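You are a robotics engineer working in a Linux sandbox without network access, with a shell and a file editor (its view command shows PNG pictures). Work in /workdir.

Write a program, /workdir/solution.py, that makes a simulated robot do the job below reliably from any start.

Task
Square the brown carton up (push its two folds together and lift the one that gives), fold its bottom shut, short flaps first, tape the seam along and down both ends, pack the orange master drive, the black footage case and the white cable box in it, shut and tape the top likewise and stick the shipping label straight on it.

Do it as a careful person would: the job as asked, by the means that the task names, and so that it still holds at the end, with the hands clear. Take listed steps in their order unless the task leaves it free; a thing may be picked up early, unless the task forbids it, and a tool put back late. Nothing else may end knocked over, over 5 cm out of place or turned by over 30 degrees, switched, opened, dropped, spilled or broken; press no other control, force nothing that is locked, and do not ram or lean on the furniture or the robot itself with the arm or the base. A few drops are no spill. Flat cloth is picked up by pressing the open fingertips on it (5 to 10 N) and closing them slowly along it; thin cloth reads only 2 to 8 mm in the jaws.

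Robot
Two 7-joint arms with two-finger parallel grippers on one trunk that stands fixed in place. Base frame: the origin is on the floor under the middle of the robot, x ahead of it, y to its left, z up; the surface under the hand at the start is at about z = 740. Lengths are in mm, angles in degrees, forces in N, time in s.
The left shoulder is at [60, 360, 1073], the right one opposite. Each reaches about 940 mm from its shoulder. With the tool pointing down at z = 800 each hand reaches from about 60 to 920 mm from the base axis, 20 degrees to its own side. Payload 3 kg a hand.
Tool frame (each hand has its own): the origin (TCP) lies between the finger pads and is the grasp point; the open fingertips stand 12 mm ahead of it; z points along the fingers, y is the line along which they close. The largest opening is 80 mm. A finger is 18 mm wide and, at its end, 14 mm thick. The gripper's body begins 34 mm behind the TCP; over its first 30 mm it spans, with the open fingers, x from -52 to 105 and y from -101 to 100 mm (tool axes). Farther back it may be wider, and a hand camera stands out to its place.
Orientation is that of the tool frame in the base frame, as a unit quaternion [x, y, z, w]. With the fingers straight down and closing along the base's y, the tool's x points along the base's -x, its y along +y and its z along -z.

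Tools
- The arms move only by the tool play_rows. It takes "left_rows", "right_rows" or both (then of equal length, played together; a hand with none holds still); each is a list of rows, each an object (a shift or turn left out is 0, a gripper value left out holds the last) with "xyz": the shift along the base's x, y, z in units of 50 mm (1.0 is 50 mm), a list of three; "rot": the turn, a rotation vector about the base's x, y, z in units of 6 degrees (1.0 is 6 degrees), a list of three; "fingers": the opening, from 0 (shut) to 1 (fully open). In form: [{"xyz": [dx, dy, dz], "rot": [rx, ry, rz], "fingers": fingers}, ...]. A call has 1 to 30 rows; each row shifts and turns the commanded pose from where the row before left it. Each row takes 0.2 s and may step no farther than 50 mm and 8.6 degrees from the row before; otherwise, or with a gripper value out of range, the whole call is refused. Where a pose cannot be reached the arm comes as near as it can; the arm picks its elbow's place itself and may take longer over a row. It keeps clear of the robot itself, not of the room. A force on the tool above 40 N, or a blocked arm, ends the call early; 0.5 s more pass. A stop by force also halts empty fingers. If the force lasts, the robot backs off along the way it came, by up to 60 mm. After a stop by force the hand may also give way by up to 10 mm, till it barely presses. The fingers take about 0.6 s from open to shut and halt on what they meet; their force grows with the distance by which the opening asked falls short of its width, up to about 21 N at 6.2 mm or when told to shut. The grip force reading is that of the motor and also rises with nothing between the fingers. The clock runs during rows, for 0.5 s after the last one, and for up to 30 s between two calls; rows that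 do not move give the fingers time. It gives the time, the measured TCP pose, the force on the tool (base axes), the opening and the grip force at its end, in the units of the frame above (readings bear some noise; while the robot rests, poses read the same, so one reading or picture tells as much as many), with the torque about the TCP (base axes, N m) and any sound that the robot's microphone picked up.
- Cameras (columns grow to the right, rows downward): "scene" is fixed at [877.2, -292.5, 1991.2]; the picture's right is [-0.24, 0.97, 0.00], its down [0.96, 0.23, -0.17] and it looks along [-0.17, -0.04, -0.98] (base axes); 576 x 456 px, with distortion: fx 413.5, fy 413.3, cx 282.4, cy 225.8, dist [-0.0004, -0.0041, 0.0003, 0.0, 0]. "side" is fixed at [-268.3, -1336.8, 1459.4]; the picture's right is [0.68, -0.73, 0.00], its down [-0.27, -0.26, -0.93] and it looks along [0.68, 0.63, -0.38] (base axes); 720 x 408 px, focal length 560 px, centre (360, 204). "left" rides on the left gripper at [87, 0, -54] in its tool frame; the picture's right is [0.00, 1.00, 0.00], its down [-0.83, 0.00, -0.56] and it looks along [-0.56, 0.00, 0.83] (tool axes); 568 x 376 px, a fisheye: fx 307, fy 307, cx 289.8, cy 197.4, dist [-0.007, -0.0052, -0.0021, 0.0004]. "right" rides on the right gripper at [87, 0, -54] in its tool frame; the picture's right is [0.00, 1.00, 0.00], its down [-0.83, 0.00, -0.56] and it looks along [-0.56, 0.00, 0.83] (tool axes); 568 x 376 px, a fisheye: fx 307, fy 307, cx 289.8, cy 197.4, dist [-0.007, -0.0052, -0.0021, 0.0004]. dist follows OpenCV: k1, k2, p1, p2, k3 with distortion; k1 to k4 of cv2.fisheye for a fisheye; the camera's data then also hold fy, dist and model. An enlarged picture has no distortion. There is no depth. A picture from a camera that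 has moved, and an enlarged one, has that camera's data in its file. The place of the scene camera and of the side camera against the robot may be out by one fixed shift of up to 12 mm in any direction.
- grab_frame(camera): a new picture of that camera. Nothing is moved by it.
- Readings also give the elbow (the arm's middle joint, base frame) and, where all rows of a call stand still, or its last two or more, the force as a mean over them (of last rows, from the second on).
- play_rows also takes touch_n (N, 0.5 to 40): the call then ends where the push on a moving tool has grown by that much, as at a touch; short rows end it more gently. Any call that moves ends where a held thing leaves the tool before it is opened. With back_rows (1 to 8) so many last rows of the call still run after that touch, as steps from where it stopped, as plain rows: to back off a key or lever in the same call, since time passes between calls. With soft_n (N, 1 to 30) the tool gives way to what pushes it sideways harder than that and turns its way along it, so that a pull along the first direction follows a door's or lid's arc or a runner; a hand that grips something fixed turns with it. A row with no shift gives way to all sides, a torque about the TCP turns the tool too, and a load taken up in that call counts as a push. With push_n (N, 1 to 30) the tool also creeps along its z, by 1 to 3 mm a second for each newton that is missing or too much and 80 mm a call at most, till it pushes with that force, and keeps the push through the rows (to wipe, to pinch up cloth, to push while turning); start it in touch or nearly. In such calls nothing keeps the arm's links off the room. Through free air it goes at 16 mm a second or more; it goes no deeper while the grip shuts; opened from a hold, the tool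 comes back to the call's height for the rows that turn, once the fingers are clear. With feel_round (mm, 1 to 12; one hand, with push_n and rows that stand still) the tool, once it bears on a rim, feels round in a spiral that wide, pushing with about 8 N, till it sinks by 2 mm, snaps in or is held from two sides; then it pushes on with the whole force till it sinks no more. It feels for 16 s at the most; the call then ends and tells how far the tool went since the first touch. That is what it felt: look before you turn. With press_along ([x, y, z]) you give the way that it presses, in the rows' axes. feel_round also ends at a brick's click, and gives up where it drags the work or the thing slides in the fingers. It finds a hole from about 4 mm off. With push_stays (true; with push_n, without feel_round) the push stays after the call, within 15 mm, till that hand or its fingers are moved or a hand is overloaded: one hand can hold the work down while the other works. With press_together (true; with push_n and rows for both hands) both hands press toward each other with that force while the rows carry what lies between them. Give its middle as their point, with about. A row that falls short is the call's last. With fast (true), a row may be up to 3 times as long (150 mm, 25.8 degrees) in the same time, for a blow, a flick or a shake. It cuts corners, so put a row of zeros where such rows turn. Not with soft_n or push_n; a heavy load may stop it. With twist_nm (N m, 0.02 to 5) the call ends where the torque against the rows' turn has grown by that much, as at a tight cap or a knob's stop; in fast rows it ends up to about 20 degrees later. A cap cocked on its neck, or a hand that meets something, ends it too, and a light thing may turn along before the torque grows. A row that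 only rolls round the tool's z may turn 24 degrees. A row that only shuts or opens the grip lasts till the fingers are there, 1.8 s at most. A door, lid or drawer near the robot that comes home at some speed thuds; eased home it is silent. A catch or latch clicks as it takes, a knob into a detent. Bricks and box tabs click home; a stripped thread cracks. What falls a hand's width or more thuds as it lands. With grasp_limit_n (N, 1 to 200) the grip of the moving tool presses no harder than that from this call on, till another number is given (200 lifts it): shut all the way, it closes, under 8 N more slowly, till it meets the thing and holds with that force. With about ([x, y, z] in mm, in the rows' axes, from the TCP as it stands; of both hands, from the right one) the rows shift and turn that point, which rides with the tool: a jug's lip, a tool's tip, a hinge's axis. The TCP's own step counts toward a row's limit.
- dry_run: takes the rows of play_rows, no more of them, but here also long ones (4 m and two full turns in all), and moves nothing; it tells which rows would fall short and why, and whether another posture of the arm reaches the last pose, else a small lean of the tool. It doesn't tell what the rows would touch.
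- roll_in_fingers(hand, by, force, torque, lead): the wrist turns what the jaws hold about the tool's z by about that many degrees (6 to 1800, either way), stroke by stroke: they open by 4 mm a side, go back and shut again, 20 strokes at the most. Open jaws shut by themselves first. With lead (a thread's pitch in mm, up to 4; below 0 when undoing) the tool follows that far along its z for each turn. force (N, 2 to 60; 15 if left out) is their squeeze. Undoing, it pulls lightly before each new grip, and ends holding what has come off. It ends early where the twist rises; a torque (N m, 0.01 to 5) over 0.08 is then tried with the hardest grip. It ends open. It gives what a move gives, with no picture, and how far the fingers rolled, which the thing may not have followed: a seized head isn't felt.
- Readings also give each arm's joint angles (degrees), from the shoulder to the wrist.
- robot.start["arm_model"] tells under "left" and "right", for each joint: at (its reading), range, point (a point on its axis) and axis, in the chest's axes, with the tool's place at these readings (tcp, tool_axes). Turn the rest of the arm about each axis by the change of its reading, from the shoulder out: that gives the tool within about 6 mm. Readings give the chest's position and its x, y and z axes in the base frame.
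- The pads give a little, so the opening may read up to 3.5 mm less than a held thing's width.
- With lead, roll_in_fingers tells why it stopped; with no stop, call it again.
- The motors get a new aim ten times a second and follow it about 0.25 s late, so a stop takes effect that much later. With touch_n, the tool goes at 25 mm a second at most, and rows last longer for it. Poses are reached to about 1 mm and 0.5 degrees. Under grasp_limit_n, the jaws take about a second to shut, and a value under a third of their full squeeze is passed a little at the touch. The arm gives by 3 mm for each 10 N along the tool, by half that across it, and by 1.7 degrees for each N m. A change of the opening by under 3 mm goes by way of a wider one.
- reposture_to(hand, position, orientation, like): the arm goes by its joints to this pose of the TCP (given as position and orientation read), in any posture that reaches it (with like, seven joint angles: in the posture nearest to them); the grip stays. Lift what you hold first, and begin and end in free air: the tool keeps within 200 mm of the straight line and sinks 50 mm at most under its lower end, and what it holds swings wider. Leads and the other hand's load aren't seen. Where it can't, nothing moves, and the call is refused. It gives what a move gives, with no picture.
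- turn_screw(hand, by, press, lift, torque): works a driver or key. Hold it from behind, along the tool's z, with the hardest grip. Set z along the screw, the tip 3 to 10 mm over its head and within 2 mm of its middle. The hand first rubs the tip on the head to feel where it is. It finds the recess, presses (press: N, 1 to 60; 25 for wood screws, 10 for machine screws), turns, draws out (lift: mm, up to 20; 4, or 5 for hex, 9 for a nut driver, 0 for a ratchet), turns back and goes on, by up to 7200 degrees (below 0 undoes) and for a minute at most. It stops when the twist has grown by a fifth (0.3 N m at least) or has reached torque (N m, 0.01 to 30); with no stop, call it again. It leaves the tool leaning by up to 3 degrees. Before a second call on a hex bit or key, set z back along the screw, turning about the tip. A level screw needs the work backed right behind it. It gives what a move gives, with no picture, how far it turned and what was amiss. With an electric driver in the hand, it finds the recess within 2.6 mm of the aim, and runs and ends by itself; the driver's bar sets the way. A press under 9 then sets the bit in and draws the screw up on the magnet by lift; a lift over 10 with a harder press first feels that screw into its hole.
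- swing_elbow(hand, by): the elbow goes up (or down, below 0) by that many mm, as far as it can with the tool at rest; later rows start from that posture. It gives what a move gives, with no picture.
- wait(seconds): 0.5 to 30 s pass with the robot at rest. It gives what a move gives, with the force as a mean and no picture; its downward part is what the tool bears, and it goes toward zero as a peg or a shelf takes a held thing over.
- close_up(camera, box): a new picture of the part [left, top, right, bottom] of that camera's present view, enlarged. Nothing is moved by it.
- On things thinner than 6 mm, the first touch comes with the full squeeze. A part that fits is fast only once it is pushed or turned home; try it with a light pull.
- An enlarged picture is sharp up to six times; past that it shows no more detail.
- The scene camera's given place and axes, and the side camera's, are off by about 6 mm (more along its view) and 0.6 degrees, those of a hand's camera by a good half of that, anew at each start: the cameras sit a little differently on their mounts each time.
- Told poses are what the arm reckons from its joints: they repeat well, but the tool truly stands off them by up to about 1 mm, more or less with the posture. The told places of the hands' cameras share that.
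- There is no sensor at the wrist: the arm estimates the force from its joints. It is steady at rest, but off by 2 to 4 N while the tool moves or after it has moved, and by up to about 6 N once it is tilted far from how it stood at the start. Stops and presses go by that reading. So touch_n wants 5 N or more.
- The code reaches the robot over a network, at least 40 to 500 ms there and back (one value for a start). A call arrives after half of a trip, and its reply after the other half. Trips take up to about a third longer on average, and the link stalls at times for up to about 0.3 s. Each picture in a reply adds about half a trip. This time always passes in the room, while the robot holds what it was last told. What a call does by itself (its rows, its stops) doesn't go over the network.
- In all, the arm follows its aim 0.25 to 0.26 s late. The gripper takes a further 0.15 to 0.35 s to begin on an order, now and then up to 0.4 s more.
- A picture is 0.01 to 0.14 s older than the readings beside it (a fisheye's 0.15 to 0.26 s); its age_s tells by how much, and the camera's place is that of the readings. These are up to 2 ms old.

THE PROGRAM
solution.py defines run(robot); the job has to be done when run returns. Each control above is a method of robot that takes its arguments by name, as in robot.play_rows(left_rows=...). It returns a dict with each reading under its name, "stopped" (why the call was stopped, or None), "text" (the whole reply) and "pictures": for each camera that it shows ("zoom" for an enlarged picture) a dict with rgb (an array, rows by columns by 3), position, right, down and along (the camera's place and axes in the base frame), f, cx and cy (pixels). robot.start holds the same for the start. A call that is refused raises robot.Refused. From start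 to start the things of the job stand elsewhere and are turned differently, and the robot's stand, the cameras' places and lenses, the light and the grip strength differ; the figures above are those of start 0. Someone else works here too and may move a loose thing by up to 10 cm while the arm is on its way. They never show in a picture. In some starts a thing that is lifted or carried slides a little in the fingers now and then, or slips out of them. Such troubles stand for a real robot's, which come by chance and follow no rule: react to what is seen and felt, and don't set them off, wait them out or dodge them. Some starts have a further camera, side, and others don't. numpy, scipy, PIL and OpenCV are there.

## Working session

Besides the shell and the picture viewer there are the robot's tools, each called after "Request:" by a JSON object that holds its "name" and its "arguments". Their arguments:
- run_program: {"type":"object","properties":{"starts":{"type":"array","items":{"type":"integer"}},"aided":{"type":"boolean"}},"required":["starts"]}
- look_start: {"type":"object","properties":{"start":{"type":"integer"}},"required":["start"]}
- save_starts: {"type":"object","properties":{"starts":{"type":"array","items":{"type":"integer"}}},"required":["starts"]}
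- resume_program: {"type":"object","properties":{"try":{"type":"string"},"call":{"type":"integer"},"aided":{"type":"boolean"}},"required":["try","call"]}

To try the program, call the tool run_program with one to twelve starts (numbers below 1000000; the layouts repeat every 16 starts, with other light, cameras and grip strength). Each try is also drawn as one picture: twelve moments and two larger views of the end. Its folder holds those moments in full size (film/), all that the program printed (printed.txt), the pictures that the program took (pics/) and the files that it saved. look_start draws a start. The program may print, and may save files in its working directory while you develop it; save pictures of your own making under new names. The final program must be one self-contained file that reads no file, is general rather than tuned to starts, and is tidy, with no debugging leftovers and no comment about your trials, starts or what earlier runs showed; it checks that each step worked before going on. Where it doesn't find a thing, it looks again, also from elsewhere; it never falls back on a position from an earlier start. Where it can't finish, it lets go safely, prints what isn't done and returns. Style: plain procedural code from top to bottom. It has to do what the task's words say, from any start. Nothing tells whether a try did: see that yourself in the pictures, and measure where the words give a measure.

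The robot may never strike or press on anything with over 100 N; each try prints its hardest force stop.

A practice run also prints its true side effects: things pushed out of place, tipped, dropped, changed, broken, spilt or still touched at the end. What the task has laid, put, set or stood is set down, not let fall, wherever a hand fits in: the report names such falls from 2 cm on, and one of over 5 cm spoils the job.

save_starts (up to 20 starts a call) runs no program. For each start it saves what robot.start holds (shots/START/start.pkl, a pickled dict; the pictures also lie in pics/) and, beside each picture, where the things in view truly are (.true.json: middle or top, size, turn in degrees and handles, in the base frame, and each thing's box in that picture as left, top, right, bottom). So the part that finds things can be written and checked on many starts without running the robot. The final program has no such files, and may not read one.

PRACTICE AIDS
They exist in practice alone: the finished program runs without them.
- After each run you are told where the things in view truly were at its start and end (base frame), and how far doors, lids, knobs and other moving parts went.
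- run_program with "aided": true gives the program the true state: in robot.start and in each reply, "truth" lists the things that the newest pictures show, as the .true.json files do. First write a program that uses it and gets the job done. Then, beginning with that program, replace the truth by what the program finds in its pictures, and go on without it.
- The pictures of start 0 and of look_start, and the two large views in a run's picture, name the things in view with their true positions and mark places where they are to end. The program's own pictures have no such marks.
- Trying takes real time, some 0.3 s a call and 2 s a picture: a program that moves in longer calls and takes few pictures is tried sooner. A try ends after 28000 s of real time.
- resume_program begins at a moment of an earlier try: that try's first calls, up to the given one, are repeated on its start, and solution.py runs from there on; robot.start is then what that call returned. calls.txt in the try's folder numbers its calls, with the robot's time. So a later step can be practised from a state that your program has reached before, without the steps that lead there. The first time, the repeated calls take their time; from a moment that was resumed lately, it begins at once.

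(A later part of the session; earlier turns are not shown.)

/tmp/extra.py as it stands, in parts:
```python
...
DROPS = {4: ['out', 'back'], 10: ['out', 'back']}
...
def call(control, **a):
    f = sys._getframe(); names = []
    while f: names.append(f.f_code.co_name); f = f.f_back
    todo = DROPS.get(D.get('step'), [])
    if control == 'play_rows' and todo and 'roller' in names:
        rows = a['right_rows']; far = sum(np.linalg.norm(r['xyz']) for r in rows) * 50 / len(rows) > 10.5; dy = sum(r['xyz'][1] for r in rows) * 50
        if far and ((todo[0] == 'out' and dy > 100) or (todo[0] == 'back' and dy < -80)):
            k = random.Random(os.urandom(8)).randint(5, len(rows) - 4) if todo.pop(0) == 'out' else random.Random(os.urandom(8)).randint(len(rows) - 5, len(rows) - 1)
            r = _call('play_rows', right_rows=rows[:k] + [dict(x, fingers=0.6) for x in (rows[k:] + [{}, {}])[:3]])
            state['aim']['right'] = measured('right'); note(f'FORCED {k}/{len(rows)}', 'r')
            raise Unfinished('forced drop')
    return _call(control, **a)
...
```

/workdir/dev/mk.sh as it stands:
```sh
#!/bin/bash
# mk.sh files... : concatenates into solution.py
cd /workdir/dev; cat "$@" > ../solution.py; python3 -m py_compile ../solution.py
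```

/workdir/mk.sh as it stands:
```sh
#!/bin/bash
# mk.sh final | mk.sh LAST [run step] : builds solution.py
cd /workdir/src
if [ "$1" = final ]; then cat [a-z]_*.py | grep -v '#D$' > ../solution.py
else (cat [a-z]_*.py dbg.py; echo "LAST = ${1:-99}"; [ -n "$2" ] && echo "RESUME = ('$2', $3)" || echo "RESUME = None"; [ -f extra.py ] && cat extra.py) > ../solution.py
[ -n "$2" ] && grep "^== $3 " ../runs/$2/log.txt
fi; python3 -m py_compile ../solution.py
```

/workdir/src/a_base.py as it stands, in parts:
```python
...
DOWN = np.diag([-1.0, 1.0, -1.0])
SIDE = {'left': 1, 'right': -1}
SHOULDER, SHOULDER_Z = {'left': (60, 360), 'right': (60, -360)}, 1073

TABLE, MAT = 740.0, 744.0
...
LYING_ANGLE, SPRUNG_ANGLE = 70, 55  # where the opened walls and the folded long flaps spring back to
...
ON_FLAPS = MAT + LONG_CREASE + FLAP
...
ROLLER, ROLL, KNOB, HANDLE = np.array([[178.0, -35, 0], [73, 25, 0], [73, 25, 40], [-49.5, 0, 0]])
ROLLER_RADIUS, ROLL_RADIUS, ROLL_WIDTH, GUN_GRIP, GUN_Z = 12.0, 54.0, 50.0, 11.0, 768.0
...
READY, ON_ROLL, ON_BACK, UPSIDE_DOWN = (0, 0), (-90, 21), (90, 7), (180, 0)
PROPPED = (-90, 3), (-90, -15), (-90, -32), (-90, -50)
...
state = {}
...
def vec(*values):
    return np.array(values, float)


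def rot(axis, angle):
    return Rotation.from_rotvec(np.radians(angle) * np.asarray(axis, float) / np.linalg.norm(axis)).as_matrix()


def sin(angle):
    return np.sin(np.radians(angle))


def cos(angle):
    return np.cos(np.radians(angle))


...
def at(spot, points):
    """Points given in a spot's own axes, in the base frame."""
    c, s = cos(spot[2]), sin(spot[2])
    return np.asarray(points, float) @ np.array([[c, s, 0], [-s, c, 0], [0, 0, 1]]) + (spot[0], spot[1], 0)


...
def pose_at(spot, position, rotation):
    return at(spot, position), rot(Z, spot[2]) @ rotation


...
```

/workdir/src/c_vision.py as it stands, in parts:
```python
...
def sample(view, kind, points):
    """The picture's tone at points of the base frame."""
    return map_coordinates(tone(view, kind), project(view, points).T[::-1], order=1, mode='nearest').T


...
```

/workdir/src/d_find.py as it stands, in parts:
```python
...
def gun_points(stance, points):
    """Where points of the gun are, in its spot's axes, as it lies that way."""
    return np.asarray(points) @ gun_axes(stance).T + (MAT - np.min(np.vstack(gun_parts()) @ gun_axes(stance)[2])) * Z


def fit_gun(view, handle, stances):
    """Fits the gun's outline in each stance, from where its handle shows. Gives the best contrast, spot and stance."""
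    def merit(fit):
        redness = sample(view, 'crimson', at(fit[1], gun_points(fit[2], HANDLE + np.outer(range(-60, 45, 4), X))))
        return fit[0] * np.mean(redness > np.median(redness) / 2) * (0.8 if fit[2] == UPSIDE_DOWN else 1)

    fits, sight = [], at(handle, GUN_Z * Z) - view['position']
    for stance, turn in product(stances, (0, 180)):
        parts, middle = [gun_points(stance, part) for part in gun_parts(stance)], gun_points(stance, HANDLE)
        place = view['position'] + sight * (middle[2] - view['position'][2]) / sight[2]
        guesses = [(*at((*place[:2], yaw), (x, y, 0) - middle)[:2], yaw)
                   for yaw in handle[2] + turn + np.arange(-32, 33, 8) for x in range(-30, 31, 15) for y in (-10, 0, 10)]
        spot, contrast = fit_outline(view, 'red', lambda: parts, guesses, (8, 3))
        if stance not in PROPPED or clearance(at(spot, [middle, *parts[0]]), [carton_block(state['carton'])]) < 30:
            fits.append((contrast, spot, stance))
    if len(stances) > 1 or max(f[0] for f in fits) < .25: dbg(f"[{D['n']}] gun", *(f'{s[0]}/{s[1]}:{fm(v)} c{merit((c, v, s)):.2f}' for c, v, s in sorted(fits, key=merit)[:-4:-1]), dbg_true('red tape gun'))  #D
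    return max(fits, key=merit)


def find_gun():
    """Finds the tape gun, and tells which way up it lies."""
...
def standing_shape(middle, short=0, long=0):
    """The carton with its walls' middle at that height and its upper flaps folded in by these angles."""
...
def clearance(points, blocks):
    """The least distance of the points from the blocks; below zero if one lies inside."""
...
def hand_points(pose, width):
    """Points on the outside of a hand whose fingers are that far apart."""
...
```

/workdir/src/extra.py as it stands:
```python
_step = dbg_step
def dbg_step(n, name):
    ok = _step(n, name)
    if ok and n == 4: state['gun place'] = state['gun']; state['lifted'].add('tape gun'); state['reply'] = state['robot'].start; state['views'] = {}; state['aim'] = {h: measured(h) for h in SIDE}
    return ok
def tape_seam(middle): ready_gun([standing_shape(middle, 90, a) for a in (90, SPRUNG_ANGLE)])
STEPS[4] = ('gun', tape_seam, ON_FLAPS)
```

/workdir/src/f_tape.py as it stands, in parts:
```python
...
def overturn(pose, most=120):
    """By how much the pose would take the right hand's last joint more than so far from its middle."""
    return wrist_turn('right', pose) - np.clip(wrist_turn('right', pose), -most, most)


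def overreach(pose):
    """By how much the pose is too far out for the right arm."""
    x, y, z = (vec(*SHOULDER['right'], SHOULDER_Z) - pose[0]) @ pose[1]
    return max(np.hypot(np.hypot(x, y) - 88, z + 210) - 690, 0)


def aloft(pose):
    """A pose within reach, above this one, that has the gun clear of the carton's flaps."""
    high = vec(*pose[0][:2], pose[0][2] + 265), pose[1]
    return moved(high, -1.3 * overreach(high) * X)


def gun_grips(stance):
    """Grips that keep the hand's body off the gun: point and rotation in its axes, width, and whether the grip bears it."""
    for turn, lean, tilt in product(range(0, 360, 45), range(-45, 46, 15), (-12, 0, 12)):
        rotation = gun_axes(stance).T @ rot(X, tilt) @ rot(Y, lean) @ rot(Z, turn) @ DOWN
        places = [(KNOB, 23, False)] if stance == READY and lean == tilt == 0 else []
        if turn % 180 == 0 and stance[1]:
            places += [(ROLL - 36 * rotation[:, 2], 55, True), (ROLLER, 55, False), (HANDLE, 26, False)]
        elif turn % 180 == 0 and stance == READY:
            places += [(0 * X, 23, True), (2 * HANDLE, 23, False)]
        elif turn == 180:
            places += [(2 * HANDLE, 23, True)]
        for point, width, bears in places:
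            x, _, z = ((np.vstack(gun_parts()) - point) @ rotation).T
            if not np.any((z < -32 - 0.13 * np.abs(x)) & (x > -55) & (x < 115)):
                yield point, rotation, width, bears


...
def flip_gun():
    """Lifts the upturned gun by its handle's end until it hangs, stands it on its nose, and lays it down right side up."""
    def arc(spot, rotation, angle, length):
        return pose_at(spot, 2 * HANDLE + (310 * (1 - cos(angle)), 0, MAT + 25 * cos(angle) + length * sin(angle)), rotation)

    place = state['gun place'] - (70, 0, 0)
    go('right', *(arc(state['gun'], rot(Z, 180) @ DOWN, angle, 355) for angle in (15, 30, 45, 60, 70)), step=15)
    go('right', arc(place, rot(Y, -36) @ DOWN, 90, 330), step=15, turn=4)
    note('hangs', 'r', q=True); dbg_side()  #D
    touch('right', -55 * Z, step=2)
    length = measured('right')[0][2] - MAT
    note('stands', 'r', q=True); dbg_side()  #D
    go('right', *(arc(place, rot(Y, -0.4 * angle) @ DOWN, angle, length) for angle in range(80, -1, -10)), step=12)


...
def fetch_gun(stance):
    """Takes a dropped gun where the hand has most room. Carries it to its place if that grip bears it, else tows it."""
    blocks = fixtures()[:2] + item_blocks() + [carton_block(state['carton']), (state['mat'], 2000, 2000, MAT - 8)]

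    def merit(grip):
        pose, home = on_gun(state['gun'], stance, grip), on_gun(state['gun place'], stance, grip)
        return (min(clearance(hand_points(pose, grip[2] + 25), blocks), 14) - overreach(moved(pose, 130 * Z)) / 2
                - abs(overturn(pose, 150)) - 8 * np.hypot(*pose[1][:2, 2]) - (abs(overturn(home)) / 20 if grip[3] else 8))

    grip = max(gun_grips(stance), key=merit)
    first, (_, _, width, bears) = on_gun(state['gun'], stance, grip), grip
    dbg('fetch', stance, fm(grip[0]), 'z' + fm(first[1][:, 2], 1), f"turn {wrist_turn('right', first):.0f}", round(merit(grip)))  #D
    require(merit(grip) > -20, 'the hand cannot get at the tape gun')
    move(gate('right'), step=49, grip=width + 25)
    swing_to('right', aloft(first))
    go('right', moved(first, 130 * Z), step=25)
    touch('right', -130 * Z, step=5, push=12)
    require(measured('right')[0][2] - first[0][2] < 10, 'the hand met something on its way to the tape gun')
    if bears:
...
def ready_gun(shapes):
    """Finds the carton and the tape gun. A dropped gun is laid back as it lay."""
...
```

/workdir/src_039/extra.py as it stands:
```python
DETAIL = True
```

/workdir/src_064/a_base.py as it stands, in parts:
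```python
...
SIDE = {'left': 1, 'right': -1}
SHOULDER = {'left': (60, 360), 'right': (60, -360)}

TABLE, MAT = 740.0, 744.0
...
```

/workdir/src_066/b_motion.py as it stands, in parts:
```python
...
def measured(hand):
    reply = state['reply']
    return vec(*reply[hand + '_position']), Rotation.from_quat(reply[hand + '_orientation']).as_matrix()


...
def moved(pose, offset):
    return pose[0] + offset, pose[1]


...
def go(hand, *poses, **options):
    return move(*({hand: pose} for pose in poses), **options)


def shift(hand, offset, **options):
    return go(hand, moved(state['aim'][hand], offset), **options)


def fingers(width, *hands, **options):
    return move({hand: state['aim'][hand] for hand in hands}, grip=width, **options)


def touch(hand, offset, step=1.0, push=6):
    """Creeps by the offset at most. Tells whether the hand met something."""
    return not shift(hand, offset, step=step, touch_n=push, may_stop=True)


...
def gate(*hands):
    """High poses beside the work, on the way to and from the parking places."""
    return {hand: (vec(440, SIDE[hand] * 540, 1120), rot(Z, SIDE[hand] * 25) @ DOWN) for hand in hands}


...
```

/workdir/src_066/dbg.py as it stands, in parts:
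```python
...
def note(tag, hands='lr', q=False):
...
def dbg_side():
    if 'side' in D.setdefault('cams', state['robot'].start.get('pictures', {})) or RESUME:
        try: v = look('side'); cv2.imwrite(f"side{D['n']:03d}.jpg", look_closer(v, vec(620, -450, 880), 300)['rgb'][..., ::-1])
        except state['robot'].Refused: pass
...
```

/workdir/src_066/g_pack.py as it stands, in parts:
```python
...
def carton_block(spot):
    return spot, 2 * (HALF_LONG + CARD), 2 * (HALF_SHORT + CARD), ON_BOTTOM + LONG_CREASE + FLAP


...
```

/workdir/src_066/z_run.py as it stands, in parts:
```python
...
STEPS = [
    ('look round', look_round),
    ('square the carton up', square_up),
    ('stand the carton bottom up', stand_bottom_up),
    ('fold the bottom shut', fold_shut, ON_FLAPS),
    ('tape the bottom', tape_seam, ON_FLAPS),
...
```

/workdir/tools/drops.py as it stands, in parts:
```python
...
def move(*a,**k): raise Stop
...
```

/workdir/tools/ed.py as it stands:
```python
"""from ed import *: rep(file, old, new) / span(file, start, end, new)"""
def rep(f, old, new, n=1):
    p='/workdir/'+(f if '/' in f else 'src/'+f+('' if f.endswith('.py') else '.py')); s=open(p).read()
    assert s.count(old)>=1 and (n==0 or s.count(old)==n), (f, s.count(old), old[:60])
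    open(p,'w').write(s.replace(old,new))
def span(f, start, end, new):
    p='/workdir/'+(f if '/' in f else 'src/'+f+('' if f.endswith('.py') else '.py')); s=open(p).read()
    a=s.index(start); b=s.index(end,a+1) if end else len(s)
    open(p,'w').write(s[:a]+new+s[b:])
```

Request:
{"name": "resume_program", "arguments": {"try": "066_start149", "call": 137, "aided": true}}

```text
start 149: the program ran to its end; ended at 336 s after 20 calls; force stops 1, the hardest at 40 N; side effects: none; picture: runs/068_start149/film.png
truly, at the start (base frame, mm): brown carton middle [530.0, -135.0, 746.0], turned -90.0 degrees; orange master drive middle [577.0, 264.0, 755.0], turned 50.0 degrees; brown carton inside top [485.0, -135.0, 832.0], turned -90.0 degrees; black footage case middle [445.0, 135.0, 756.0], turned -93.0 degrees; white cable box middle [432.0, 239.0, 760.0], turned -86.0 degrees; shipping label middle [635.0, 90.0, 819.0], turned -90.0 degrees; brown carton back top flap middle [624.0, -305.0, 756.0], turned to 0.0 degrees (shut 90.0, open 0.0); brown carton back wall middle [530.0, -305.0, 756.0], turned to 178.0 degrees (shut 90.0, open 0.0); green packing mat middle [545.0, -220.0, 742.0], turned -90.0 degrees; brown carton right top flap middle [620.0, -340.0, 749.0], turned to -0.0 degrees (shut 90.0, open 0.0); brown carton front top flap middle [624.0, -135.0, 746.0], turned to 0.0 degrees (shut 90.0, open 0.0); brown carton left top flap middle [620.0, -100.0, 753.0], turned to 0.0 degrees (shut 90.0, open 0.0); brown carton right wall middle [530.0, -340.0, 749.0], turned to 2.0 degrees (shut 90.0, open 0.0); brown carton left wall middle [530.0, -100.0, 753.0], turned to 2.0 degrees (shut 90.0, open 0.0); brown carton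 back bottom flap middle [436.0, -305.0, 756.0], turned to 0.0 degrees (shut 90.0, open 0.0); brown carton right bottom flap middle [440.0, -340.0, 749.0], turned to -0.0 degrees (shut 90.0, open 0.0)
truly, at the end (base frame, mm): brown carton middle [603.0, -356.0, 880.0], turned 12.0 degrees; orange master drive middle [577.0, 264.0, 755.0], turned 50.0 degrees; brown carton inside top [584.0, -271.0, 925.0], turned 12.0 degrees; black footage case middle [445.0, 135.0, 756.0], turned -93.0 degrees; white cable box middle [432.0, 239.0, 760.0], turned -86.0 degrees; shipping label middle [635.0, 90.0, 819.0], turned -90.0 degrees
truly, parts that move: brown carton back top flap turns from 90 (shut) to 0 (open) degrees: 0 at the start, -0.1 to 2.1 on the way, 1.4 at the end; brown carton back wall turns from 90 (shut) to 0 (open) degrees: 178 at the start, 47.3 to 178 on the way, 92 at the end; brown carton right top flap turns from 90 (shut) to 0 (open) degrees: -0 at the start, -0 to -0 on the way, 0 at the end; brown carton front top flap turns from 90 (shut) to 0 (open) degrees: 0 at the start, 0 to 1.2 on the way, 0.6 at the end; brown carton left top flap turns from 90 (shut) to 0 (open) degrees: 0 at the start, 0 to 0 on the way, 0 at the end; brown carton right wall turns from 90 (shut) to 0 (open) degrees: 2 at the start, 2 to 132.7 on the way, 88 at the end; brown carton left wall turns from 90 (shut) to 0 (open) degrees: 2 at the start, 2 to 132.7 on the way, 88 at the end; brown carton back bottom flap turns from 90 (shut) to 0 (open) degrees: 0 at the start, 0 to 90.3 on the way, 53.4 at the end
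Done: the carton is packed, taped and labelled.
```

```bash
cd /workdir && d=$(ls -d runs/068*); grep -v "FLIP" $d/log.txt | cut -c1-190 | head -50; ls $d | tr '\n' ' '
```

```text
== 4 gun [call 113] t=238.9 real=236
[115] carton 588.2,-272.6,12.3,2.3 c0.26,0.27 yaw 12.0 
[116] gun 0/0:600,-566,42 c0.29 -90/21:589,-559,50 c0.26 90/7:524,-632,219 c0.18 
fetch (0, 0) 0,0,0 z0.0,0.0,-1.0 turn -18 14
[121] grasp |r 600,-566,768 F-2,0,0 o22 fb53 lb90 rw88 
[125] set |r 522,-592,770 d0,-0,2 e1.0 F1,0,0 o22 q-26,28,-0,132,2,18,-39 fb53 lb90 rb90 
[132] carton 588.2,-272.7,12.3,2.2 c0.26,0.27 yaw 12.0 
[133] gun 0/0:524,-594,11 c0.32 -90/21:516,-584,19 c0.24 90/7:522,-585,22 c0.18 
== 5 turn the carton over [call 133] t=333.1 real=286
calls.txt film film.png fit115.jpg fit116.jpg fit132.jpg fit133.jpg log.txt pics printed.txt solution.py state4.pkl state5.pkl 
```

```bash
cd /workdir && sed "s/DROPS = .*/DROPS = {4: ['out']}/; s/random.Random(os.urandom(8)).randint(5, len(rows) - 4)/9/" dev/extra_forced.py > src/extra.py && cat >> src/extra.py <<'E'
_run_tape = run_tape
def run_tape(*a):
    if DROPS[4]: _run_tape(*a)
def is_taped(top): return True
E
./mk.sh 4 066_start154 4
```

```text
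== 4 tape the bottom [call 130] t=298.5 real=350
```

Request:
{"name": "resume_program", "arguments": {"try": "066_start154", "call": 130, "aided": true}}

```text
start 154: the program ran to its end; ended at 484 s after 78 calls; force stops 0; side effects: none; picture: runs/069_start154/film.png
truly, at the start (base frame, mm): brown carton middle [573.0, -72.0, 746.0], turned -90.0 degrees; orange master drive middle [647.0, 309.0, 755.0], turned -77.0 degrees; brown carton inside top [529.0, -71.0, 832.0], turned -90.0 degrees; black footage case middle [522.0, 105.0, 756.0], turned -113.0 degrees; white cable box middle [448.0, 305.0, 760.0], turned -24.0 degrees; shipping label middle [679.0, 153.0, 819.0], turned -90.0 degrees; green packing mat middle [588.0, -157.0, 742.0], turned -90.0 degrees; brown carton left wall middle [573.0, -37.0, 753.0], turned to 2.0 degrees (shut 90.0, open 0.0); brown carton back wall middle [572.0, -242.0, 756.0], turned to 178.0 degrees (shut 90.0, open 0.0); brown carton front bottom flap middle [479.0, -71.0, 746.0], turned to 0.0 degrees (shut 90.0, open 0.0); brown carton left bottom flap middle [483.0, -36.0, 753.0], turned to 0.0 degrees (shut 90.0, open 0.0); brown carton back bottom flap middle [478.0, -241.0, 756.0], turned to 0.0 degrees (shut 90.0, open 0.0); brown carton front top flap middle [667.0, -72.0, 746.0], turned to 0.0 degrees (shut 90.0, open 0.0); brown carton left top flap middle [663.0, -37.0, 753.0], turned to 0.0 degrees (shut 90.0, open 0.0); brown carton back top flap middle [666.0, -242.0, 756.0], turned to 0.0 degrees (shut 90.0, open 0.0); brown carton right wall middle [572.0, -277.0, 749.0], turned to 2.0 degrees (shut 90.0, open 0.0)
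truly, at the end (base frame, mm): brown carton middle [608.0, -355.0, 880.0], turned 15.0 degrees; orange master drive middle [647.0, 309.0, 755.0], turned -77.0 degrees; brown carton inside top [586.0, -271.0, 925.0], turned 15.0 degrees; black footage case middle [522.0, 105.0, 756.0], turned -113.0 degrees; white cable box middle [448.0, 305.0, 760.0], turned -24.0 degrees; shipping label middle [680.0, 153.0, 819.0], turned -90.0 degrees
truly, parts that move: brown carton left wall turns from 90 (shut) to 0 (open) degrees: 2 at the start, 2 to 132.7 on the way, 87.7 at the end; brown carton back wall turns from 90 (shut) to 0 (open) degrees: 178 at the start, 47.3 to 178 on the way, 92.3 at the end; brown carton front bottom flap turns from 90 (shut) to 0 (open) degrees: 0 at the start, -0.5 to 90.3 on the way, 53.3 at the end; brown carton left bottom flap turns from 90 (shut) to 0 (open) degrees: 0 at the start, 0 to 163.2 on the way, 92.8 at the end; brown carton back bottom flap turns from 90 (shut) to 0 (open) degrees: 0 at the start, -0.5 to 90.3 on the way, 53.3 at the end; brown carton front top flap turns from 90 (shut) to 0 (open) degrees: 0 at the start, -0.4 to 0.9 on the way, 0.1 at the end; brown carton left top flap turns from 90 (shut) to 0 (open) degrees: 0 at the start, 0 to 0 on the way, 0 at the end; brown carton back top flap turns from 90 (shut) to 0 (open) degrees: 0 at the start, 0 to 2.5 on the way, 0.3 at the end
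An attempt to tape the bottom failed: forced drop
Done: the carton is packed, taped and labelled.
```

```bash
cd /workdir && d=$(ls -d runs/069*); grep -v "FLIP" $d/log.txt | cut -c1-190 | head -50; ls $d | tr '\n' ' '
```

```text
== 4 tape the bottom [call 130] t=298.5 real=258
[131] carton 589.0,-272.9,14.2,2.7 c0.25,0.25 yaw 14.0 
[137] held |l 517,-288,947 d-0,-1,8 F3,1,13 o74 q50,42,8,83,-39,36,62 bb90 fb90 lb93 rb93 rw88 
[143] grasp |r 573,-525,768 F-1,0,-1 o22 bb90 fb90 lb93 rb93 
   [145] extra {'heard': 'thud'}
[145] FORCED 9/30 |r 605,-477,1140 F1,1,1 o48 bb90 fb90 lb93 rb93 rw88 
RETRY [145] Unfinished('forced drop') call:1822 < move:181 < go:196 < roller:1267 < run_tape:1277 < run_tape:1834 < tape_seam:1360 < succeeds:1677
[145] then |l 518,-289,947 d0,-1,8 F3,1,11 o75 q50,42,8,83,-39,36,62 |r 605,-477,1140 F1,1,1 o48 q-41,35,25,67,24,125,25 bb90 fb90 lb93 rb93 rw88 
[156] carton 582.6,-269.3,12.7,3.1 c0.24,0.24 yaw 13.0 
[157] gun -90/-50:653,-420,-39 c0.30 -90/3:659,-436,-24 c0.16 -90/-32:573,-389,164 c0.16 
fetch (-90, -50) 52,-4,0 z-0.2,0.2,-1.0 turn 76 12
   [144-158] SHIFTED red tape gun by 98,78,-270 to 662,-426,831 yaw -37.0 tilt 90
   [160-161] SHIFTED red tape gun by -8,6,-2 to 654,-420,829 yaw -37.0 tilt 90
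[162] grasp |r 682,-444,833 F1,-0,0 o54 bb53 fb53 lb93 rb93 rw88 
[166] set |r 605,-487,822 F-0,0,-2 o54 q-22,30,-4,122,81,57,-87 bb53 fb53 lb93 rb93 rw88 
   [166-167] SHIFTED red tape gun by -3,-7,-9 to 576,-476,792 yaw 9.0 tilt 40
   [167-168] SHIFTED red tape gun by -4,-8,-19 to 572,-484,773 yaw -3.0 tilt 0
[173] carton 576.5,-254.0,11.2,2.9 c0.23,0.23 yaw 11.0 
[174] gun 0/0:533,-501,-2 c0.28 -90/21:534,-493,2 c0.21 90/7:432,-494,175 c0.19 
fetch (0, 0) 0,0,0 z0.0,0.0,-1.0 turn 31 14
[179] grasp |r 532,-501,768 F1,0,1 o22 fb53 lb93 rb93 
[183] set |r 559,-528,769 F0,-1,-2 o22 q-17,30,-1,130,2,20,-30 fb53 lb93 rb93 
[190] carton 575.2,-254.3,11.0,0.9 c0.23,0.23 yaw 11.0 
[191] gun 0/0:561,-529,11 c0.28 -90/21:562,-522,15 c0.21 90/7:555,-528,16 c0.19 
[196] beside |l 549,-124,910 F1,2,2 q27,30,12,111,106,40,52 |r 600,-385,910 F2,2,0 q22,50,-53,99,72,117,35 bb53 fb53 lb93 rb93 rw88 
[198] squeezed |l 556,-154,910 d1,3,0 F-0,9,4 |r 594,-356,910 d0,-4,0 F2,-6,-1 bb53 fb53 lb93 rb93 rw88 
[199] rolled |l 564,-170,910 d0,3,0 F-1,9,4 q31,36,13,102,111,33,52 |r 616,-370,910 d1,-4,0 F4,-6,1 q22,52,-51,94,72,119,37 bb53 fb53 lb93 rb93 rw88 
[207] carton 591.1,-270.5,14.8,2.9 c0.25,0.25 yaw 15.0 
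[208] carton 591.1,-270.5,14.8,2.8 c0.25,0.25 yaw 15.0 
== 5 turn the carton over [call 208] t=481.6 real=453
calls.txt drop154.jpg film film.png fit131.jpg fit132.jpg fit156.jpg fit157.jpg fit173.jpg fit174.jpg fit190.jpg fit191.jpg fit207.jpg fit208.jpg log.txt pics printed.txt solution.py state4.pkl state5.pkl 
```

```bash
cd /workdir && PYTHONPATH=tools:$PYTHONPATH python3 - <<'E'
from ed import *
span('d_find', "    def merit(fit):", "\n    fits, sight", """    def merit(fit):
        contrast, spot, stance = fit
        line = at(spot, gun_points(stance, HANDLE + np.outer(range(-60, 45, 4), X)))
        redness = sample(view, 'crimson', line)
        unlikely = stance == UPSIDE_DOWN or (stance in PROPPED and clearance(line, [carton_block(state['carton'])]) > 40)
        return contrast * np.mean(redness > np.median(redness) / 2) * (0.8 if unlikely else 1)
""")
span('d_find', "        if stance not in PROPPED or", "    if len(stances) > 1", "        fits.append((contrast, spot, stance))\n")
E
cat > src/extra.py <<'E'
def upset(target):
    def arc(spot, rotation, angle, length):
        return pose_at(spot, 2 * HANDLE + (310 * (1 - cos(angle)), 0, MAT + 27 * cos(angle) + length * sin(angle)), rotation)
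    find_gun(); state['gun place'] = g = state['gun']; p = pose_at(g, (-99, 0, GUN_Z), rot(Y, -20) @ DOWN)
    move(gate('right'), {'right': moved(p, 150 * Z)}, grip=48); go('right', p, step=12); fingers(0, 'right')
    go('right', *(arc(g, rot(Y, -30) @ DOWN, a, 355) for a in (15, 30, 45, 60, 70)), step=15); note('up', 'r', q=True); dbg_side()
    R = rot(Z, 180) @ DOWN
    go('right', arc(target, rot(Y, -15) @ R, 90, 330), step=15, turn=4); note('over', 'r', q=True); dbg_side()
    touch('right', -55 * Z, step=2); L = measured('right')[0][2] - MAT; note('on', 'r')
    go('right', *(arc(target, rot(Y, 20 - .39 * a) @ R, a, L) for a in range(80, -1, -10)), step=12); note('laid', 'r')
    fingers(48, 'right'); shift('right', vec(-20, 0, 120)); shift('right', vec(-150, -100, 200), may_stop=True); state['lifted'].add('tape gun')
def tape_seam(middle):
    for t in TARGETS[:]:
        TARGETS.remove(t); upset(vec(*t)); ready_gun([standing_shape(middle, 90, a) for a in (90, SPRUNG_ANGLE)])
    ready_gun([standing_shape(middle, 90, a) for a in (90, SPRUNG_ANGLE)])
TARGETS = [(800, -420, 228)]
STEPS[4] = ('gun', tape_seam, ON_FLAPS)
E
cp src/extra.py dev/extra_upset.py; for s in 149 150 151 152 154 155; do echo $s $(ls runs/066_start$s/pics | grep -c side); done; ./mk.sh 4 066_start154 4
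```

```text
149 16
150 16
151 10
152 18
154 16
155 10
== 4 tape the bottom [call 130] t=298.5 real=350
```

Request:
{"name": "resume_program", "arguments": {"try": "066_start154", "call": 130, "aided": true}}

```text
start 154: the program ran to its end; ended at 478 s after 107 calls; force stops 0; side effects: none; picture: runs/070_start154/film.png
truly, at the start (base frame, mm): brown carton middle [573.0, -72.0, 746.0], turned -90.0 degrees; orange master drive middle [647.0, 309.0, 755.0], turned -77.0 degrees; brown carton inside top [529.0, -71.0, 832.0], turned -90.0 degrees; black footage case middle [522.0, 105.0, 756.0], turned -113.0 degrees; white cable box middle [448.0, 305.0, 760.0], turned -24.0 degrees; shipping label middle [679.0, 153.0, 819.0], turned -90.0 degrees; green packing mat middle [588.0, -157.0, 742.0], turned -90.0 degrees; brown carton left wall middle [573.0, -37.0, 753.0], turned to 2.0 degrees (shut 90.0, open 0.0); brown carton back wall middle [572.0, -242.0, 756.0], turned to 178.0 degrees (shut 90.0, open 0.0); brown carton front bottom flap middle [479.0, -71.0, 746.0], turned to 0.0 degrees (shut 90.0, open 0.0); brown carton left bottom flap middle [483.0, -36.0, 753.0], turned to 0.0 degrees (shut 90.0, open 0.0); brown carton back bottom flap middle [478.0, -241.0, 756.0], turned to 0.0 degrees (shut 90.0, open 0.0); brown carton front top flap middle [667.0, -72.0, 746.0], turned to 0.0 degrees (shut 90.0, open 0.0); brown carton left top flap middle [663.0, -37.0, 753.0], turned to 0.0 degrees (shut 90.0, open 0.0); brown carton back top flap middle [666.0, -242.0, 756.0], turned to 0.0 degrees (shut 90.0, open 0.0); brown carton right wall middle [572.0, -277.0, 749.0], turned to 2.0 degrees (shut 90.0, open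 0.0)
truly, at the end (base frame, mm): brown carton middle [588.0, -350.0, 880.0], turned 14.0 degrees; orange master drive middle [647.0, 309.0, 755.0], turned -77.0 degrees; brown carton inside top [566.0, -266.0, 925.0], turned 14.0 degrees; black footage case middle [522.0, 105.0, 756.0], turned -113.0 degrees; white cable box middle [448.0, 305.0, 760.0], turned -24.0 degrees; shipping label middle [680.0, 153.0, 819.0], turned -90.0 degrees
truly, parts that move: brown carton left wall turns from 90 (shut) to 0 (open) degrees: 2 at the start, 2 to 87.7 on the way, 87.7 at the end; brown carton back wall turns from 90 (shut) to 0 (open) degrees: 178 at the start, 92.3 to 178 on the way, 92.3 at the end; brown carton front bottom flap turns from 90 (shut) to 0 (open) degrees: 0 at the start, 0 to 76.5 on the way, 48.7 at the end; brown carton left bottom flap turns from 90 (shut) to 0 (open) degrees: 0 at the start, 0 to 92.9 on the way, 92.9 at the end; brown carton back bottom flap turns from 90 (shut) to 0 (open) degrees: 0 at the start, 0 to 48.1 on the way, 48 at the end; brown carton front top flap turns from 90 (shut) to 0 (open) degrees: 0 at the start, -0.4 to 0.4 on the way, -0.4 at the end; brown carton left top flap turns from 90 (shut) to 0 (open) degrees: 0 at the start, 0 to 0 on the way, 0 at the end; brown carton back top flap turns from 90 (shut) to 0 (open) degrees: 0 at the start, 0 to 0 on the way, 0 at the end
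An attempt to gun failed: stopped in row 1 (right hand): the arm was blocked (forearm on something outside); the commanded pose is now the measured one
An attempt to gun failed: the tape gun is not to be seen
An attempt to gun failed: the tape gun is not to be seen
An attempt to gun failed: the tape gun is not to be seen
An attempt to gun failed: the tape gun is not to be seen
An attempt to gun failed: the tape gun is not to be seen
Not done: gun; turn the carton over; pack the orange master drive; pack the black footage case; pack the white cable box; fold the top shut; tape the top; stick the label on
```

```bash
cd /workdir && d=$(ls -d runs/070*); grep -v "FLIP" $d/log.txt | cut -c1-190 | head -40; ls $d | tr '\n' ' '
```

```text
== 4 gun [call 130] t=298.5 real=0
   [134-135] SHIFTED red tape gun by 118,22,183 to 713,-481,956 yaw 10.0 tilt 68
[135] up |r 662,-507,1086 F-1,1,-4 o22 q-35,1,21,124,25,29,-44 bb48 fb49 lb93 rb93 rw88 
   [137-138] SHIFTED red tape gun by -101,-122,-15 to 612,-603,941 yaw -133.0 tilt 112
[138] over |r 660,-577,1073 F0,-1,-4 o22 q-34,21,21,91,-20,78,-56 bb48 fb49 lb93 rb93 rw88 
   [140-141] SHIFTED red tape gun by -1,-2,-53 to 611,-605,888 yaw -131.0 tilt 113
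[141] on |r 660,-577,1019 e0.8 F0,-0,-1 o22 bb48 fb49 lb93 rb93 rw88 
   [141-142] SHIFTED red tape gun by 133,148,-59 to 744,-457,829 yaw -132.0 tilt 155
   [142-143] SHIFTED red tape gun by 16,14,-52 to 760,-443,777 yaw -133.0 tilt 176
   [143] extra {'the right forearm leant on something, up to 39 N': ''}
[143] laid |r 871,-348,789 d5,-2,18 e3.4 F-1,-1,6 o22 bb48 fb76 rb93 rw88 
   [143-144] SHIFTED red tape gun by 8,2,-6 to 768,-441,771 yaw -132.0 tilt 175
   [144] extra {'the right forearm leant on something, up to 46 N': ''}
   [144] STOP stopped in row 1 (right hand): the arm was blocked (forearm on something outside); the commanded pose is now the measure
RETRY [144] Unfinished('stopped in row 1 (right hand): the arm was blocked (forearm on something outside); the commanded pose is now the measured one') require:119 < move:188 < fingers:204 <
[144] then |l 150,740,1120 F1,1,1 q-76,-30,-1,141,-1,69,-1 |r 874,-346,789 F0,-1,-2 o48 q-16,69,26,60,-16,42,-47 fb72 rb93 rw88 
[154] carton 571.8,-265.7,14.3,3.0 c0.23,0.23 yaw 14.0 
[155] gun 0/0:882,-338,50 c0.13 0/0:788,-407,210 c0.06 
   LOOK AGAIN tape gun
   [157] LOW handle 0.37
[158] gun 0/0:783,-398,210 c0.06 0/0:821,-408,2 c0.04 true 768,-441,771 yaw -132.0 tilt 175
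   LOOK AGAIN tape gun
   [160] LOW handle 0.29
[161] gun 0/0:783,-446,231 c0.06 0/0:846,-386,21 c0.04 
RETRY [161] Unfinished('the tape gun is not to be seen') looks:509 < find_gun:616 < ready_gun:1228 < tape_seam:1823 < succeeds:1679
[161] then |l 151,740,1120 F-0,1,-0 q-76,-30,-0,141,-0,69,-1 |r 585,-347,1130 F-0,-1,1 o78 q-35,9,39,98,-4,95,5 bb48 fb49 lb93 rb93 rw88 
[171] carton 571.8,-265.7,14.2,2.9 c0.23,0.23 yaw 14.0 
[172] gun 0/0:882,-338,50 c0.13 0/0:788,-407,210 c0.06 
   LOOK AGAIN tape gun
   [174] LOW handle 0.38
[175] gun 0/0:783,-398,211 c0.06 0/0:820,-408,2 c0.05 true 768,-441,771 yaw -132.0 tilt 175
   LOOK AGAIN tape gun
   [177] LOW handle 0.30
[178] gun 0/0:783,-445,230 c0.06 0/0:845,-387,21 c0.04 
RETRY [178] Unfinished('the tape gun is not to be seen') looks:509 < find_gun:616 < ready_gun:1228 < tape_seam:1823 < succeeds:1679
[178] then |l 149,740,1120 F-0,0,1 q-76,-30,-1,141,-1,69,-1 |r 586,-346,1131 F0,0,2 o78 q-35,9,40,98,-4,95,6 bb48 fb49 lb93 rb93 rw88 
[188] carton 571.8,-265.6,14.3,3.0 c0.23,0.23 yaw 14.0 
[189] gun 0/0:882,-338,50 c0.13 0/0:788,-407,210 c0.06 
   LOOK AGAIN tape gun
   [191] LOW handle 0.38
calls.txt film film.png fit131.jpg fit154.jpg fit155.jpg fit158.jpg fit161.jpg fit171.jpg fit172.jpg fit175.jpg fit178.jpg fit188.jpg fit189.jpg fit192.jpg fit195.jpg fit205.jpg fit206.jpg fit209.jpg fit212.jpg fit222.jpg fit223.jpg fit226.jpg fit229.jpg log.txt pics printed.txt side136.jpg side139.jpg solution.py state4.pkl 
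```

```bash
cd /workdir && PYTHONPATH=tools:$PYTHONPATH python3 - <<'E'
from ed import *
span('f_tape', "def overreach(", "def aloft(", '''def wrist(pose):
    """Where the right forearm ends with the hand at the pose."""
    inward = ((RIGHT_SHOULDER - pose[0]) @ pose[1])[:2]
    return pose[0] + pose[1] @ (*(88 * inward / np.linalg.norm(inward)), -210)


def overreach(pose):
    """By how much the pose is too far out for the right arm."""
    return max(np.linalg.norm(wrist(pose) - RIGHT_SHOULDER) - 690, 0)


''')
rep('a_base', "SHOULDER, SHOULDER_Z = {'left': (60, 360), 'right': (60, -360)}, 1073", "SHOULDER = {'left': (60, 360), 'right': (60, -360)}\nRIGHT_SHOULDER = np.array([*SHOULDER['right'], 1073.0])")
rep('f_tape', "places += [(2 * HANDLE, 23, True)]", "places += [(2 * HANDLE, 23, True), (ROLLER - 14 * Z, 30, False)]")
span('f_tape', "        return (min(clearance(hand_points", "\n    grip = max(", """        forearm = np.linspace(wrist(pose), RIGHT_SHOULDER + 300 * Z, 20)
        room = min(clearance(hand_points(pose, grip[2] + 25), blocks), clearance(forearm, blocks) - 55, 14)
        strain = overreach(moved(pose, 130 * Z)) / 2 + abs(overturn(pose, 150)) + 8 * np.hypot(*pose[1][:2, 2])
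        return room - strain - (abs(overturn(home)) / 20 if grip[3] else 8)
""")
rep('f_tape', "arc(state['gun'], rot(Z, 180) @ DOWN, angle, 355)", "arc(state['gun'], rot(Y, -12) @ rot(Z, 180) @ DOWN, angle, 355)")
rep('f_tape', "rot(Y, -36) @ DOWN, 90, 330)", "rot(Y, -35) @ DOWN, 75, 330)")
rep('f_tape', "rot(Y, -0.4 * angle) @ DOWN, angle, length) for angle in range(80, -1, -10)", "rot(Y, -0.45 * angle) @ DOWN, angle, length) for angle in range(70, -1, -10)")
rep('src/extra.py', "TARGETS = [(800, -420, 228)]", "TARGETS = [(790, -470, 228)]")
rep('src/extra.py', "20 - .39 * a", "10 - .28 * a")
rep('src/extra.py', "; state['lifted'].add('tape gun')", "")
rep('src/extra.py', "fingers(0, 'right')", "fingers(0, 'right'); state['lifted'].add('tape gun')")
E
cp src/extra.py dev/extra_upset.py; ./mk.sh 4 066_start154 4; python3 tools/drops.py 066_start149 066_start150 066_start154 066_start152 066_start151 065_start141 065_start148 2>&1 | cut -c1-130
```

```text
== 4 tape the bottom [call 130] t=298.5 real=350
h0.44 [149 140] gun 180/0:825,-397,238 c0.25 -90/21 c0.17 90/7 c0.15  |  178,-35,-14 z0.0,0.0,-1.0 turn -29 6 
h0.33 [149 145] gun 180/0:819,-401,238 c0.19 -90/21 c0.13 0/0 c0.07  |  178,-35,-14 z0.0,0.0,-1.0 turn -30 6 
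h0.67 [150 158] gun 180/0:776,-396,243 c0.24 -90/21 c0.19 -90/-15 c0.19  |  178,-35,-14 z0.0,0.0,-1.0 turn -36 6 
h0.66 [154 157] gun 180/0:827,-404,227 c0.28 180/0 c0.20 -90/21 c0.13  |  178,-35,-14 z0.0,0.0,-1.0 turn -19 6 
h0.61 [152 156] gun -90/-50:631,-423,-60 c0.31 -90/21 c0.20 -90/-32 c0.19  |  52,-4,0 z-0.1,0.2,-1.0 turn 96 12 
h0.74 [152 251] gun -90/21:763,-503,194 c0.30 90/7 c0.28 -90/-32 c0.24  |  67,-11,0 z-0.5,-0.1,-0.9 turn 17 8 
h0.66 [151 140] gun -90/21:849,-333,208 c0.30 90/7 c0.22 -90/-32 c0.22  |  76,-10,-7 z-0.1,-0.3,-0.9 turn -163 -2 
h0.70 [151 202] gun -90/21:840,-474,187 c0.24 -90/-32 c0.23 90/7 c0.22  |  86,-9,0 z-0.0,-0.0,-1.0 turn -152 12 
h0.70 [151 481] gun -90/21:770,-335,223 c0.29 -90/-32 c0.26 90/7 c0.24  |  67,-11,0 z-0.4,-0.3,-0.9 turn 1 7 
h0.71 [151 561] gun -90/21:574,-509,213 c0.31 90/7 c0.29 -90/-15 c0.27  |  67,-11,0 z-0.4,-0.3,-0.9 turn -9 7 
h0.79 [141 177] gun -90/21:825,-370,216 c0.27 -90/-50 c0.23 90/7 c0.16  |  178,-35,0 z-0.0,-0.0,-1.0 turn 0 6 
h0.79 [148 138] gun -90/21:901,-240,239 c0.26 -90/-50 c0.23 90/7 c0.16  |  178,-35,0 z0.2,0.7,-0.7 turn -15 -4 
h0.80 [148 168] gun -90/21:918,-214,242 c0.26 -90/-50 c0.20 180/0 c0.15  |  178,-35,0 z0.2,-0.1,-1.0 turn -16 0 
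h0.82 [148 199] gun -90/21:963,-167,234 c0.25 -90/-50 c0.15 -90/-32 c0.15  |  178,-35,0 z0.3,0.1,-0.9 turn -5 3 
```

Request:
{"name": "resume_program", "arguments": {"try": "066_start154", "call": 130, "aided": true}}

```text
start 154: the program ran to its end; ended at 618 s after 130 calls; force stops 0; side effects: none; picture: runs/071_start154/film.png
truly, at the start (base frame, mm): brown carton middle [573.0, -72.0, 746.0], turned -90.0 degrees; orange master drive middle [647.0, 309.0, 755.0], turned -77.0 degrees; brown carton inside top [529.0, -71.0, 832.0], turned -90.0 degrees; black footage case middle [522.0, 105.0, 756.0], turned -113.0 degrees; white cable box middle [448.0, 305.0, 760.0], turned -24.0 degrees; shipping label middle [679.0, 153.0, 819.0], turned -90.0 degrees; green packing mat middle [588.0, -157.0, 742.0], turned -90.0 degrees; brown carton left wall middle [573.0, -37.0, 753.0], turned to 2.0 degrees (shut 90.0, open 0.0); brown carton back wall middle [572.0, -242.0, 756.0], turned to 178.0 degrees (shut 90.0, open 0.0); brown carton front bottom flap middle [479.0, -71.0, 746.0], turned to 0.0 degrees (shut 90.0, open 0.0); brown carton left bottom flap middle [483.0, -36.0, 753.0], turned to 0.0 degrees (shut 90.0, open 0.0); brown carton back bottom flap middle [478.0, -241.0, 756.0], turned to 0.0 degrees (shut 90.0, open 0.0); brown carton front top flap middle [667.0, -72.0, 746.0], turned to 0.0 degrees (shut 90.0, open 0.0); brown carton left top flap middle [663.0, -37.0, 753.0], turned to 0.0 degrees (shut 90.0, open 0.0); brown carton back top flap middle [666.0, -242.0, 756.0], turned to 0.0 degrees (shut 90.0, open 0.0); brown carton right wall middle [572.0, -277.0, 749.0], turned to 2.0 degrees (shut 90.0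, open 0.0)
truly, at the end (base frame, mm): brown carton middle [599.0, -355.0, 880.0], turned 14.0 degrees; orange master drive middle [647.0, 309.0, 755.0], turned -77.0 degrees; brown carton inside top [578.0, -271.0, 925.0], turned 14.0 degrees; black footage case middle [522.0, 105.0, 756.0], turned -113.0 degrees; white cable box middle [448.0, 305.0, 760.0], turned -24.0 degrees; shipping label middle [680.0, 153.0, 819.0], turned -90.0 degrees
truly, parts that move: brown carton left wall turns from 90 (shut) to 0 (open) degrees: 2 at the start, 2 to 87.7 on the way, 87.7 at the end; brown carton back wall turns from 90 (shut) to 0 (open) degrees: 178 at the start, 92.3 to 178 on the way, 92.3 at the end; brown carton front bottom flap turns from 90 (shut) to 0 (open) degrees: 0 at the start, 0 to 57.3 on the way, 48.7 at the end; brown carton left bottom flap turns from 90 (shut) to 0 (open) degrees: 0 at the start, 0 to 92.9 on the way, 92.9 at the end; brown carton back bottom flap turns from 90 (shut) to 0 (open) degrees: 0 at the start, 0 to 48.1 on the way, 48 at the end; brown carton front top flap turns from 90 (shut) to 0 (open) degrees: 0 at the start, 0 to 0.4 on the way, 0.1 at the end; brown carton left top flap turns from 90 (shut) to 0 (open) degrees: 0 at the start, 0 to 0 on the way, 0 at the end; brown carton back top flap turns from 90 (shut) to 0 (open) degrees: 0 at the start, 0 to 0 on the way, 0 at the end
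An attempt to gun failed: stopped in row 24 (right hand): the held thing left the tool; the commanded pose is now the measured one
An attempt to gun failed: the tape gun is not in the hand
An attempt to gun failed: the tape gun is not in the hand
An attempt to gun failed: the tape gun is not in the hand
An attempt to gun failed: the tape gun is not in the hand
An attempt to gun failed: the tape gun is not in the hand
Not done: gun; turn the carton over; pack the orange master drive; pack the black footage case; pack the white cable box; fold the top shut; tape the top; stick the label on
```

```bash
cd /workdir && d=$(ls -d runs/071*); grep -v "FLIP" $d/log.txt | cut -c1-170 | head -50; ls $d | tr '\n' ' '
```

```text
== 4 gun [call 130] t=298.5 real=0
   [134-135] SHIFTED red tape gun by 121,23,185 to 716,-480,958 yaw 11.0 tilt 67
[135] up |r 662,-508,1086 F-0,-1,-5 o22 q-36,1,21,124,25,30,-44 bb48 fb49 lb93 rb93 rw88 
   [137-138] SHIFTED red tape gun by -113,-172,-17 to 603,-652,941 yaw -133.0 tilt 111
[138] over |r 649,-627,1074 F0,-0,-4 o22 q-36,22,19,89,-21,77,-60 bb48 fb49 lb93 rb93 rw88 
   [140-141] SHIFTED red tape gun by 0,-1,-52 to 603,-653,889 yaw -132.0 tilt 112
[141] on |r 650,-626,1021 F-0,-0,-0 o22 bb48 fb49 lb93 rb93 rw88 
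   [141-142] SHIFTED red tape gun by 127,144,-54 to 730,-509,835 yaw -132.0 tilt 152
   [142-143] SHIFTED red tape gun by 16,16,-62 to 746,-493,773 yaw -132.0 tilt 179
   [143] extra {'the right forearm leant on something, up to 7 N': ''}
[143] laid |r 856,-396,774 d-1,0,3 F0,-0,2 o22 fb57 rb93 rw88 
   [144] extra {'the right forearm leant on something, up to 7 N': ''}
[150] carton 583.1,-270.4,14.3,3.2 c0.24,0.24 yaw 14.0 
[151] gun 180/0:786,-475,228 c0.28 180/0:864,-388,49 c0.17 90/7:795,-464,228 c0.15 
fetch (180, 0) 178,-35,-14 z0.0,0.0,-1.0 turn -26 6
   [156-157] SHIFTED red tape gun by 7,-9,-2 to 753,-502,771 yaw -128.0 tilt 176
   [157-158] SHIFTED red tape gun by -93,-59,1 to 660,-561,772 yaw -150.0 tilt 177
[158] set |r 560,-679,780 F-0,-2,1 o24 q-33,35,1,116,-1,29,-79 fb49 lb93 
[165] carton 583.2,-270.4,14.2,3.1 c0.24,0.24 yaw 14.0 
[166] gun 180/0:701,-556,210 c0.28 180/0:802,-497,31 c0.18 90/7:800,-499,33 c0.16 
fetch (180, 0) -99,0,0 z0.0,0.0,-1.0 turn 3 11
[171] grasp |r 787,-507,769 F-1,-0,4 o22 fb49 rb93 rw88 
   [171-172] SHIFTED red tape gun by 109,38,20 to 769,-523,792 yaw -141.0 tilt 90
   [172] STOP stopped in row 24 (right hand): the held thing left the tool; the commanded pose is now the measured one
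RETRY [172] Unfinished('stopped in row 24 (right hand): the held thing left the tool; the commanded pose is now the measured one') require:120 < move:189 < go:197 < flip_
[172] then |l 150,739,1120 F-1,-0,0 q-75,-30,-1,141,-1,69,-1 |r 674,-573,1043 F-1,-1,-1 q-12,24,-6,88,-7,76,-45 bb48 fb49 lb93 rb93 rw88 
[182] carton 583.3,-270.4,14.2,3.2 c0.24,0.24 yaw 14.0 
[183] gun -90/21:802,-499,220 c0.29 90/7:797,-503,221 c0.25 -90/-15:802,-491,225 c0.24 
fetch (-90, 21) 67,-10,-6 z-0.3,-0.5,-0.8 turn -9 8
[188] grasp |r 753,-532,827 F0,-1,2 o60 fb49 lb93 rb93 rw88 
RETRY [188] Unfinished('the tape gun is not in the hand') require:120 < grasp:267 < fetch_gun:1217 < ready_gun:1242 < tape_seam:1831 < succeeds:1687
[188] then |l 150,740,1120 F-1,0,-0 q-75,-30,-1,141,-1,69,-1 |r 753,-532,827 F0,-1,2 o60 q7,58,-22,70,-12,68,-38 fb49 lb93 rb93 rw88 
[198] carton 583.2,-270.4,14.2,3.1 c0.24,0.24 yaw 14.0 
[199] gun -90/21:802,-499,220 c0.29 90/7:797,-503,221 c0.25 -90/-15:802,-491,225 c0.24 
fetch (-90, 21) 67,-10,-6 z-0.3,-0.5,-0.8 turn -9 8
[204] grasp |r 753,-532,827 F-0,-0,4 o60 fb49 lb93 rb93 rw88 
RETRY [204] Unfinished('the tape gun is not in the hand') require:120 < grasp:267 < fetch_gun:1217 < ready_gun:1242 < tape_seam:1831 < succeeds:1687
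[204] then |l 150,740,1120 F-1,1,0 q-75,-30,-1,141,-1,69,-1 |r 753,-532,827 F-0,-0,4 o60 q8,58,-22,70,-11,68,-38 fb49 lb93 rb93 rw88 
[214] carton 583.3,-270.4,14.2,3.1 c0.24,0.24 yaw 14.0 
[215] gun -90/21:801,-499,220 c0.29 90/7:797,-503,221 c0.25 -90/-15:801,-491,225 c0.24 
fetch (-90, 21) 67,-10,-6 z-0.3,-0.5,-0.8 turn -9 8
[220] grasp |r 752,-532,827 F0,-0,1 o60 fb49 lb93 rb93 rw88 
RETRY [220] Unfinished('the tape gun is not in the hand') require:120 < grasp:267 < fetch_gun:1217 < ready_gun:1242 < tape_seam:1831 < succeeds:1687
[220] then |l 150,740,1120 F0,-0,-0 q-76,-30,-1,141,-0,69,-1 |r 752,-532,827 F0,-0,1 o60 q8,58,-22,70,-11,68,-38 fb49 lb93 rb93 rw88 
[230] carton 583.3,-270.4,14.2,3.2 c0.24,0.24 yaw 14.0 
[231] gun -90/21:801,-500,220 c0.29 90/7:796,-504,221 c0.25 -90/-15:801,-491,225 c0.24 
fetch (-90, 21) 67,-10,-6 z-0.3,-0.5,-0.8 turn -9 8
[236] grasp |r 752,-532,827 F-0,-2,2 o60 fb49 lb93 rb93 rw88 
RETRY [236] Unfinished('the tape gun is not in the hand') require:120 < grasp:267 < fetch_gun:1217 < ready_gun:1242 < tape_seam:1831 < succeeds:1687
[236] then |l 150,740,1120 F0,1,0 q-76,-30,-0,141,-0,69,-2 |r 752,-532,827 F-0,-2,2 o60 q8,58,-22,70,-12,68,-38 fb49 lb93 rb93 rw88 
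calls.txt film film.png fit131.jpg fit150.jpg fit151.jpg fit165.jpg fit166.jpg fit182.jpg fit183.jpg fit198.jpg fit199.jpg fit214.jpg fit215.jpg fit230.jpg fit231.jpg fit246.jpg fit247.jpg log.txt pics printed.txt side136.jpg side139.jpg solution.py state4.pkl 
```

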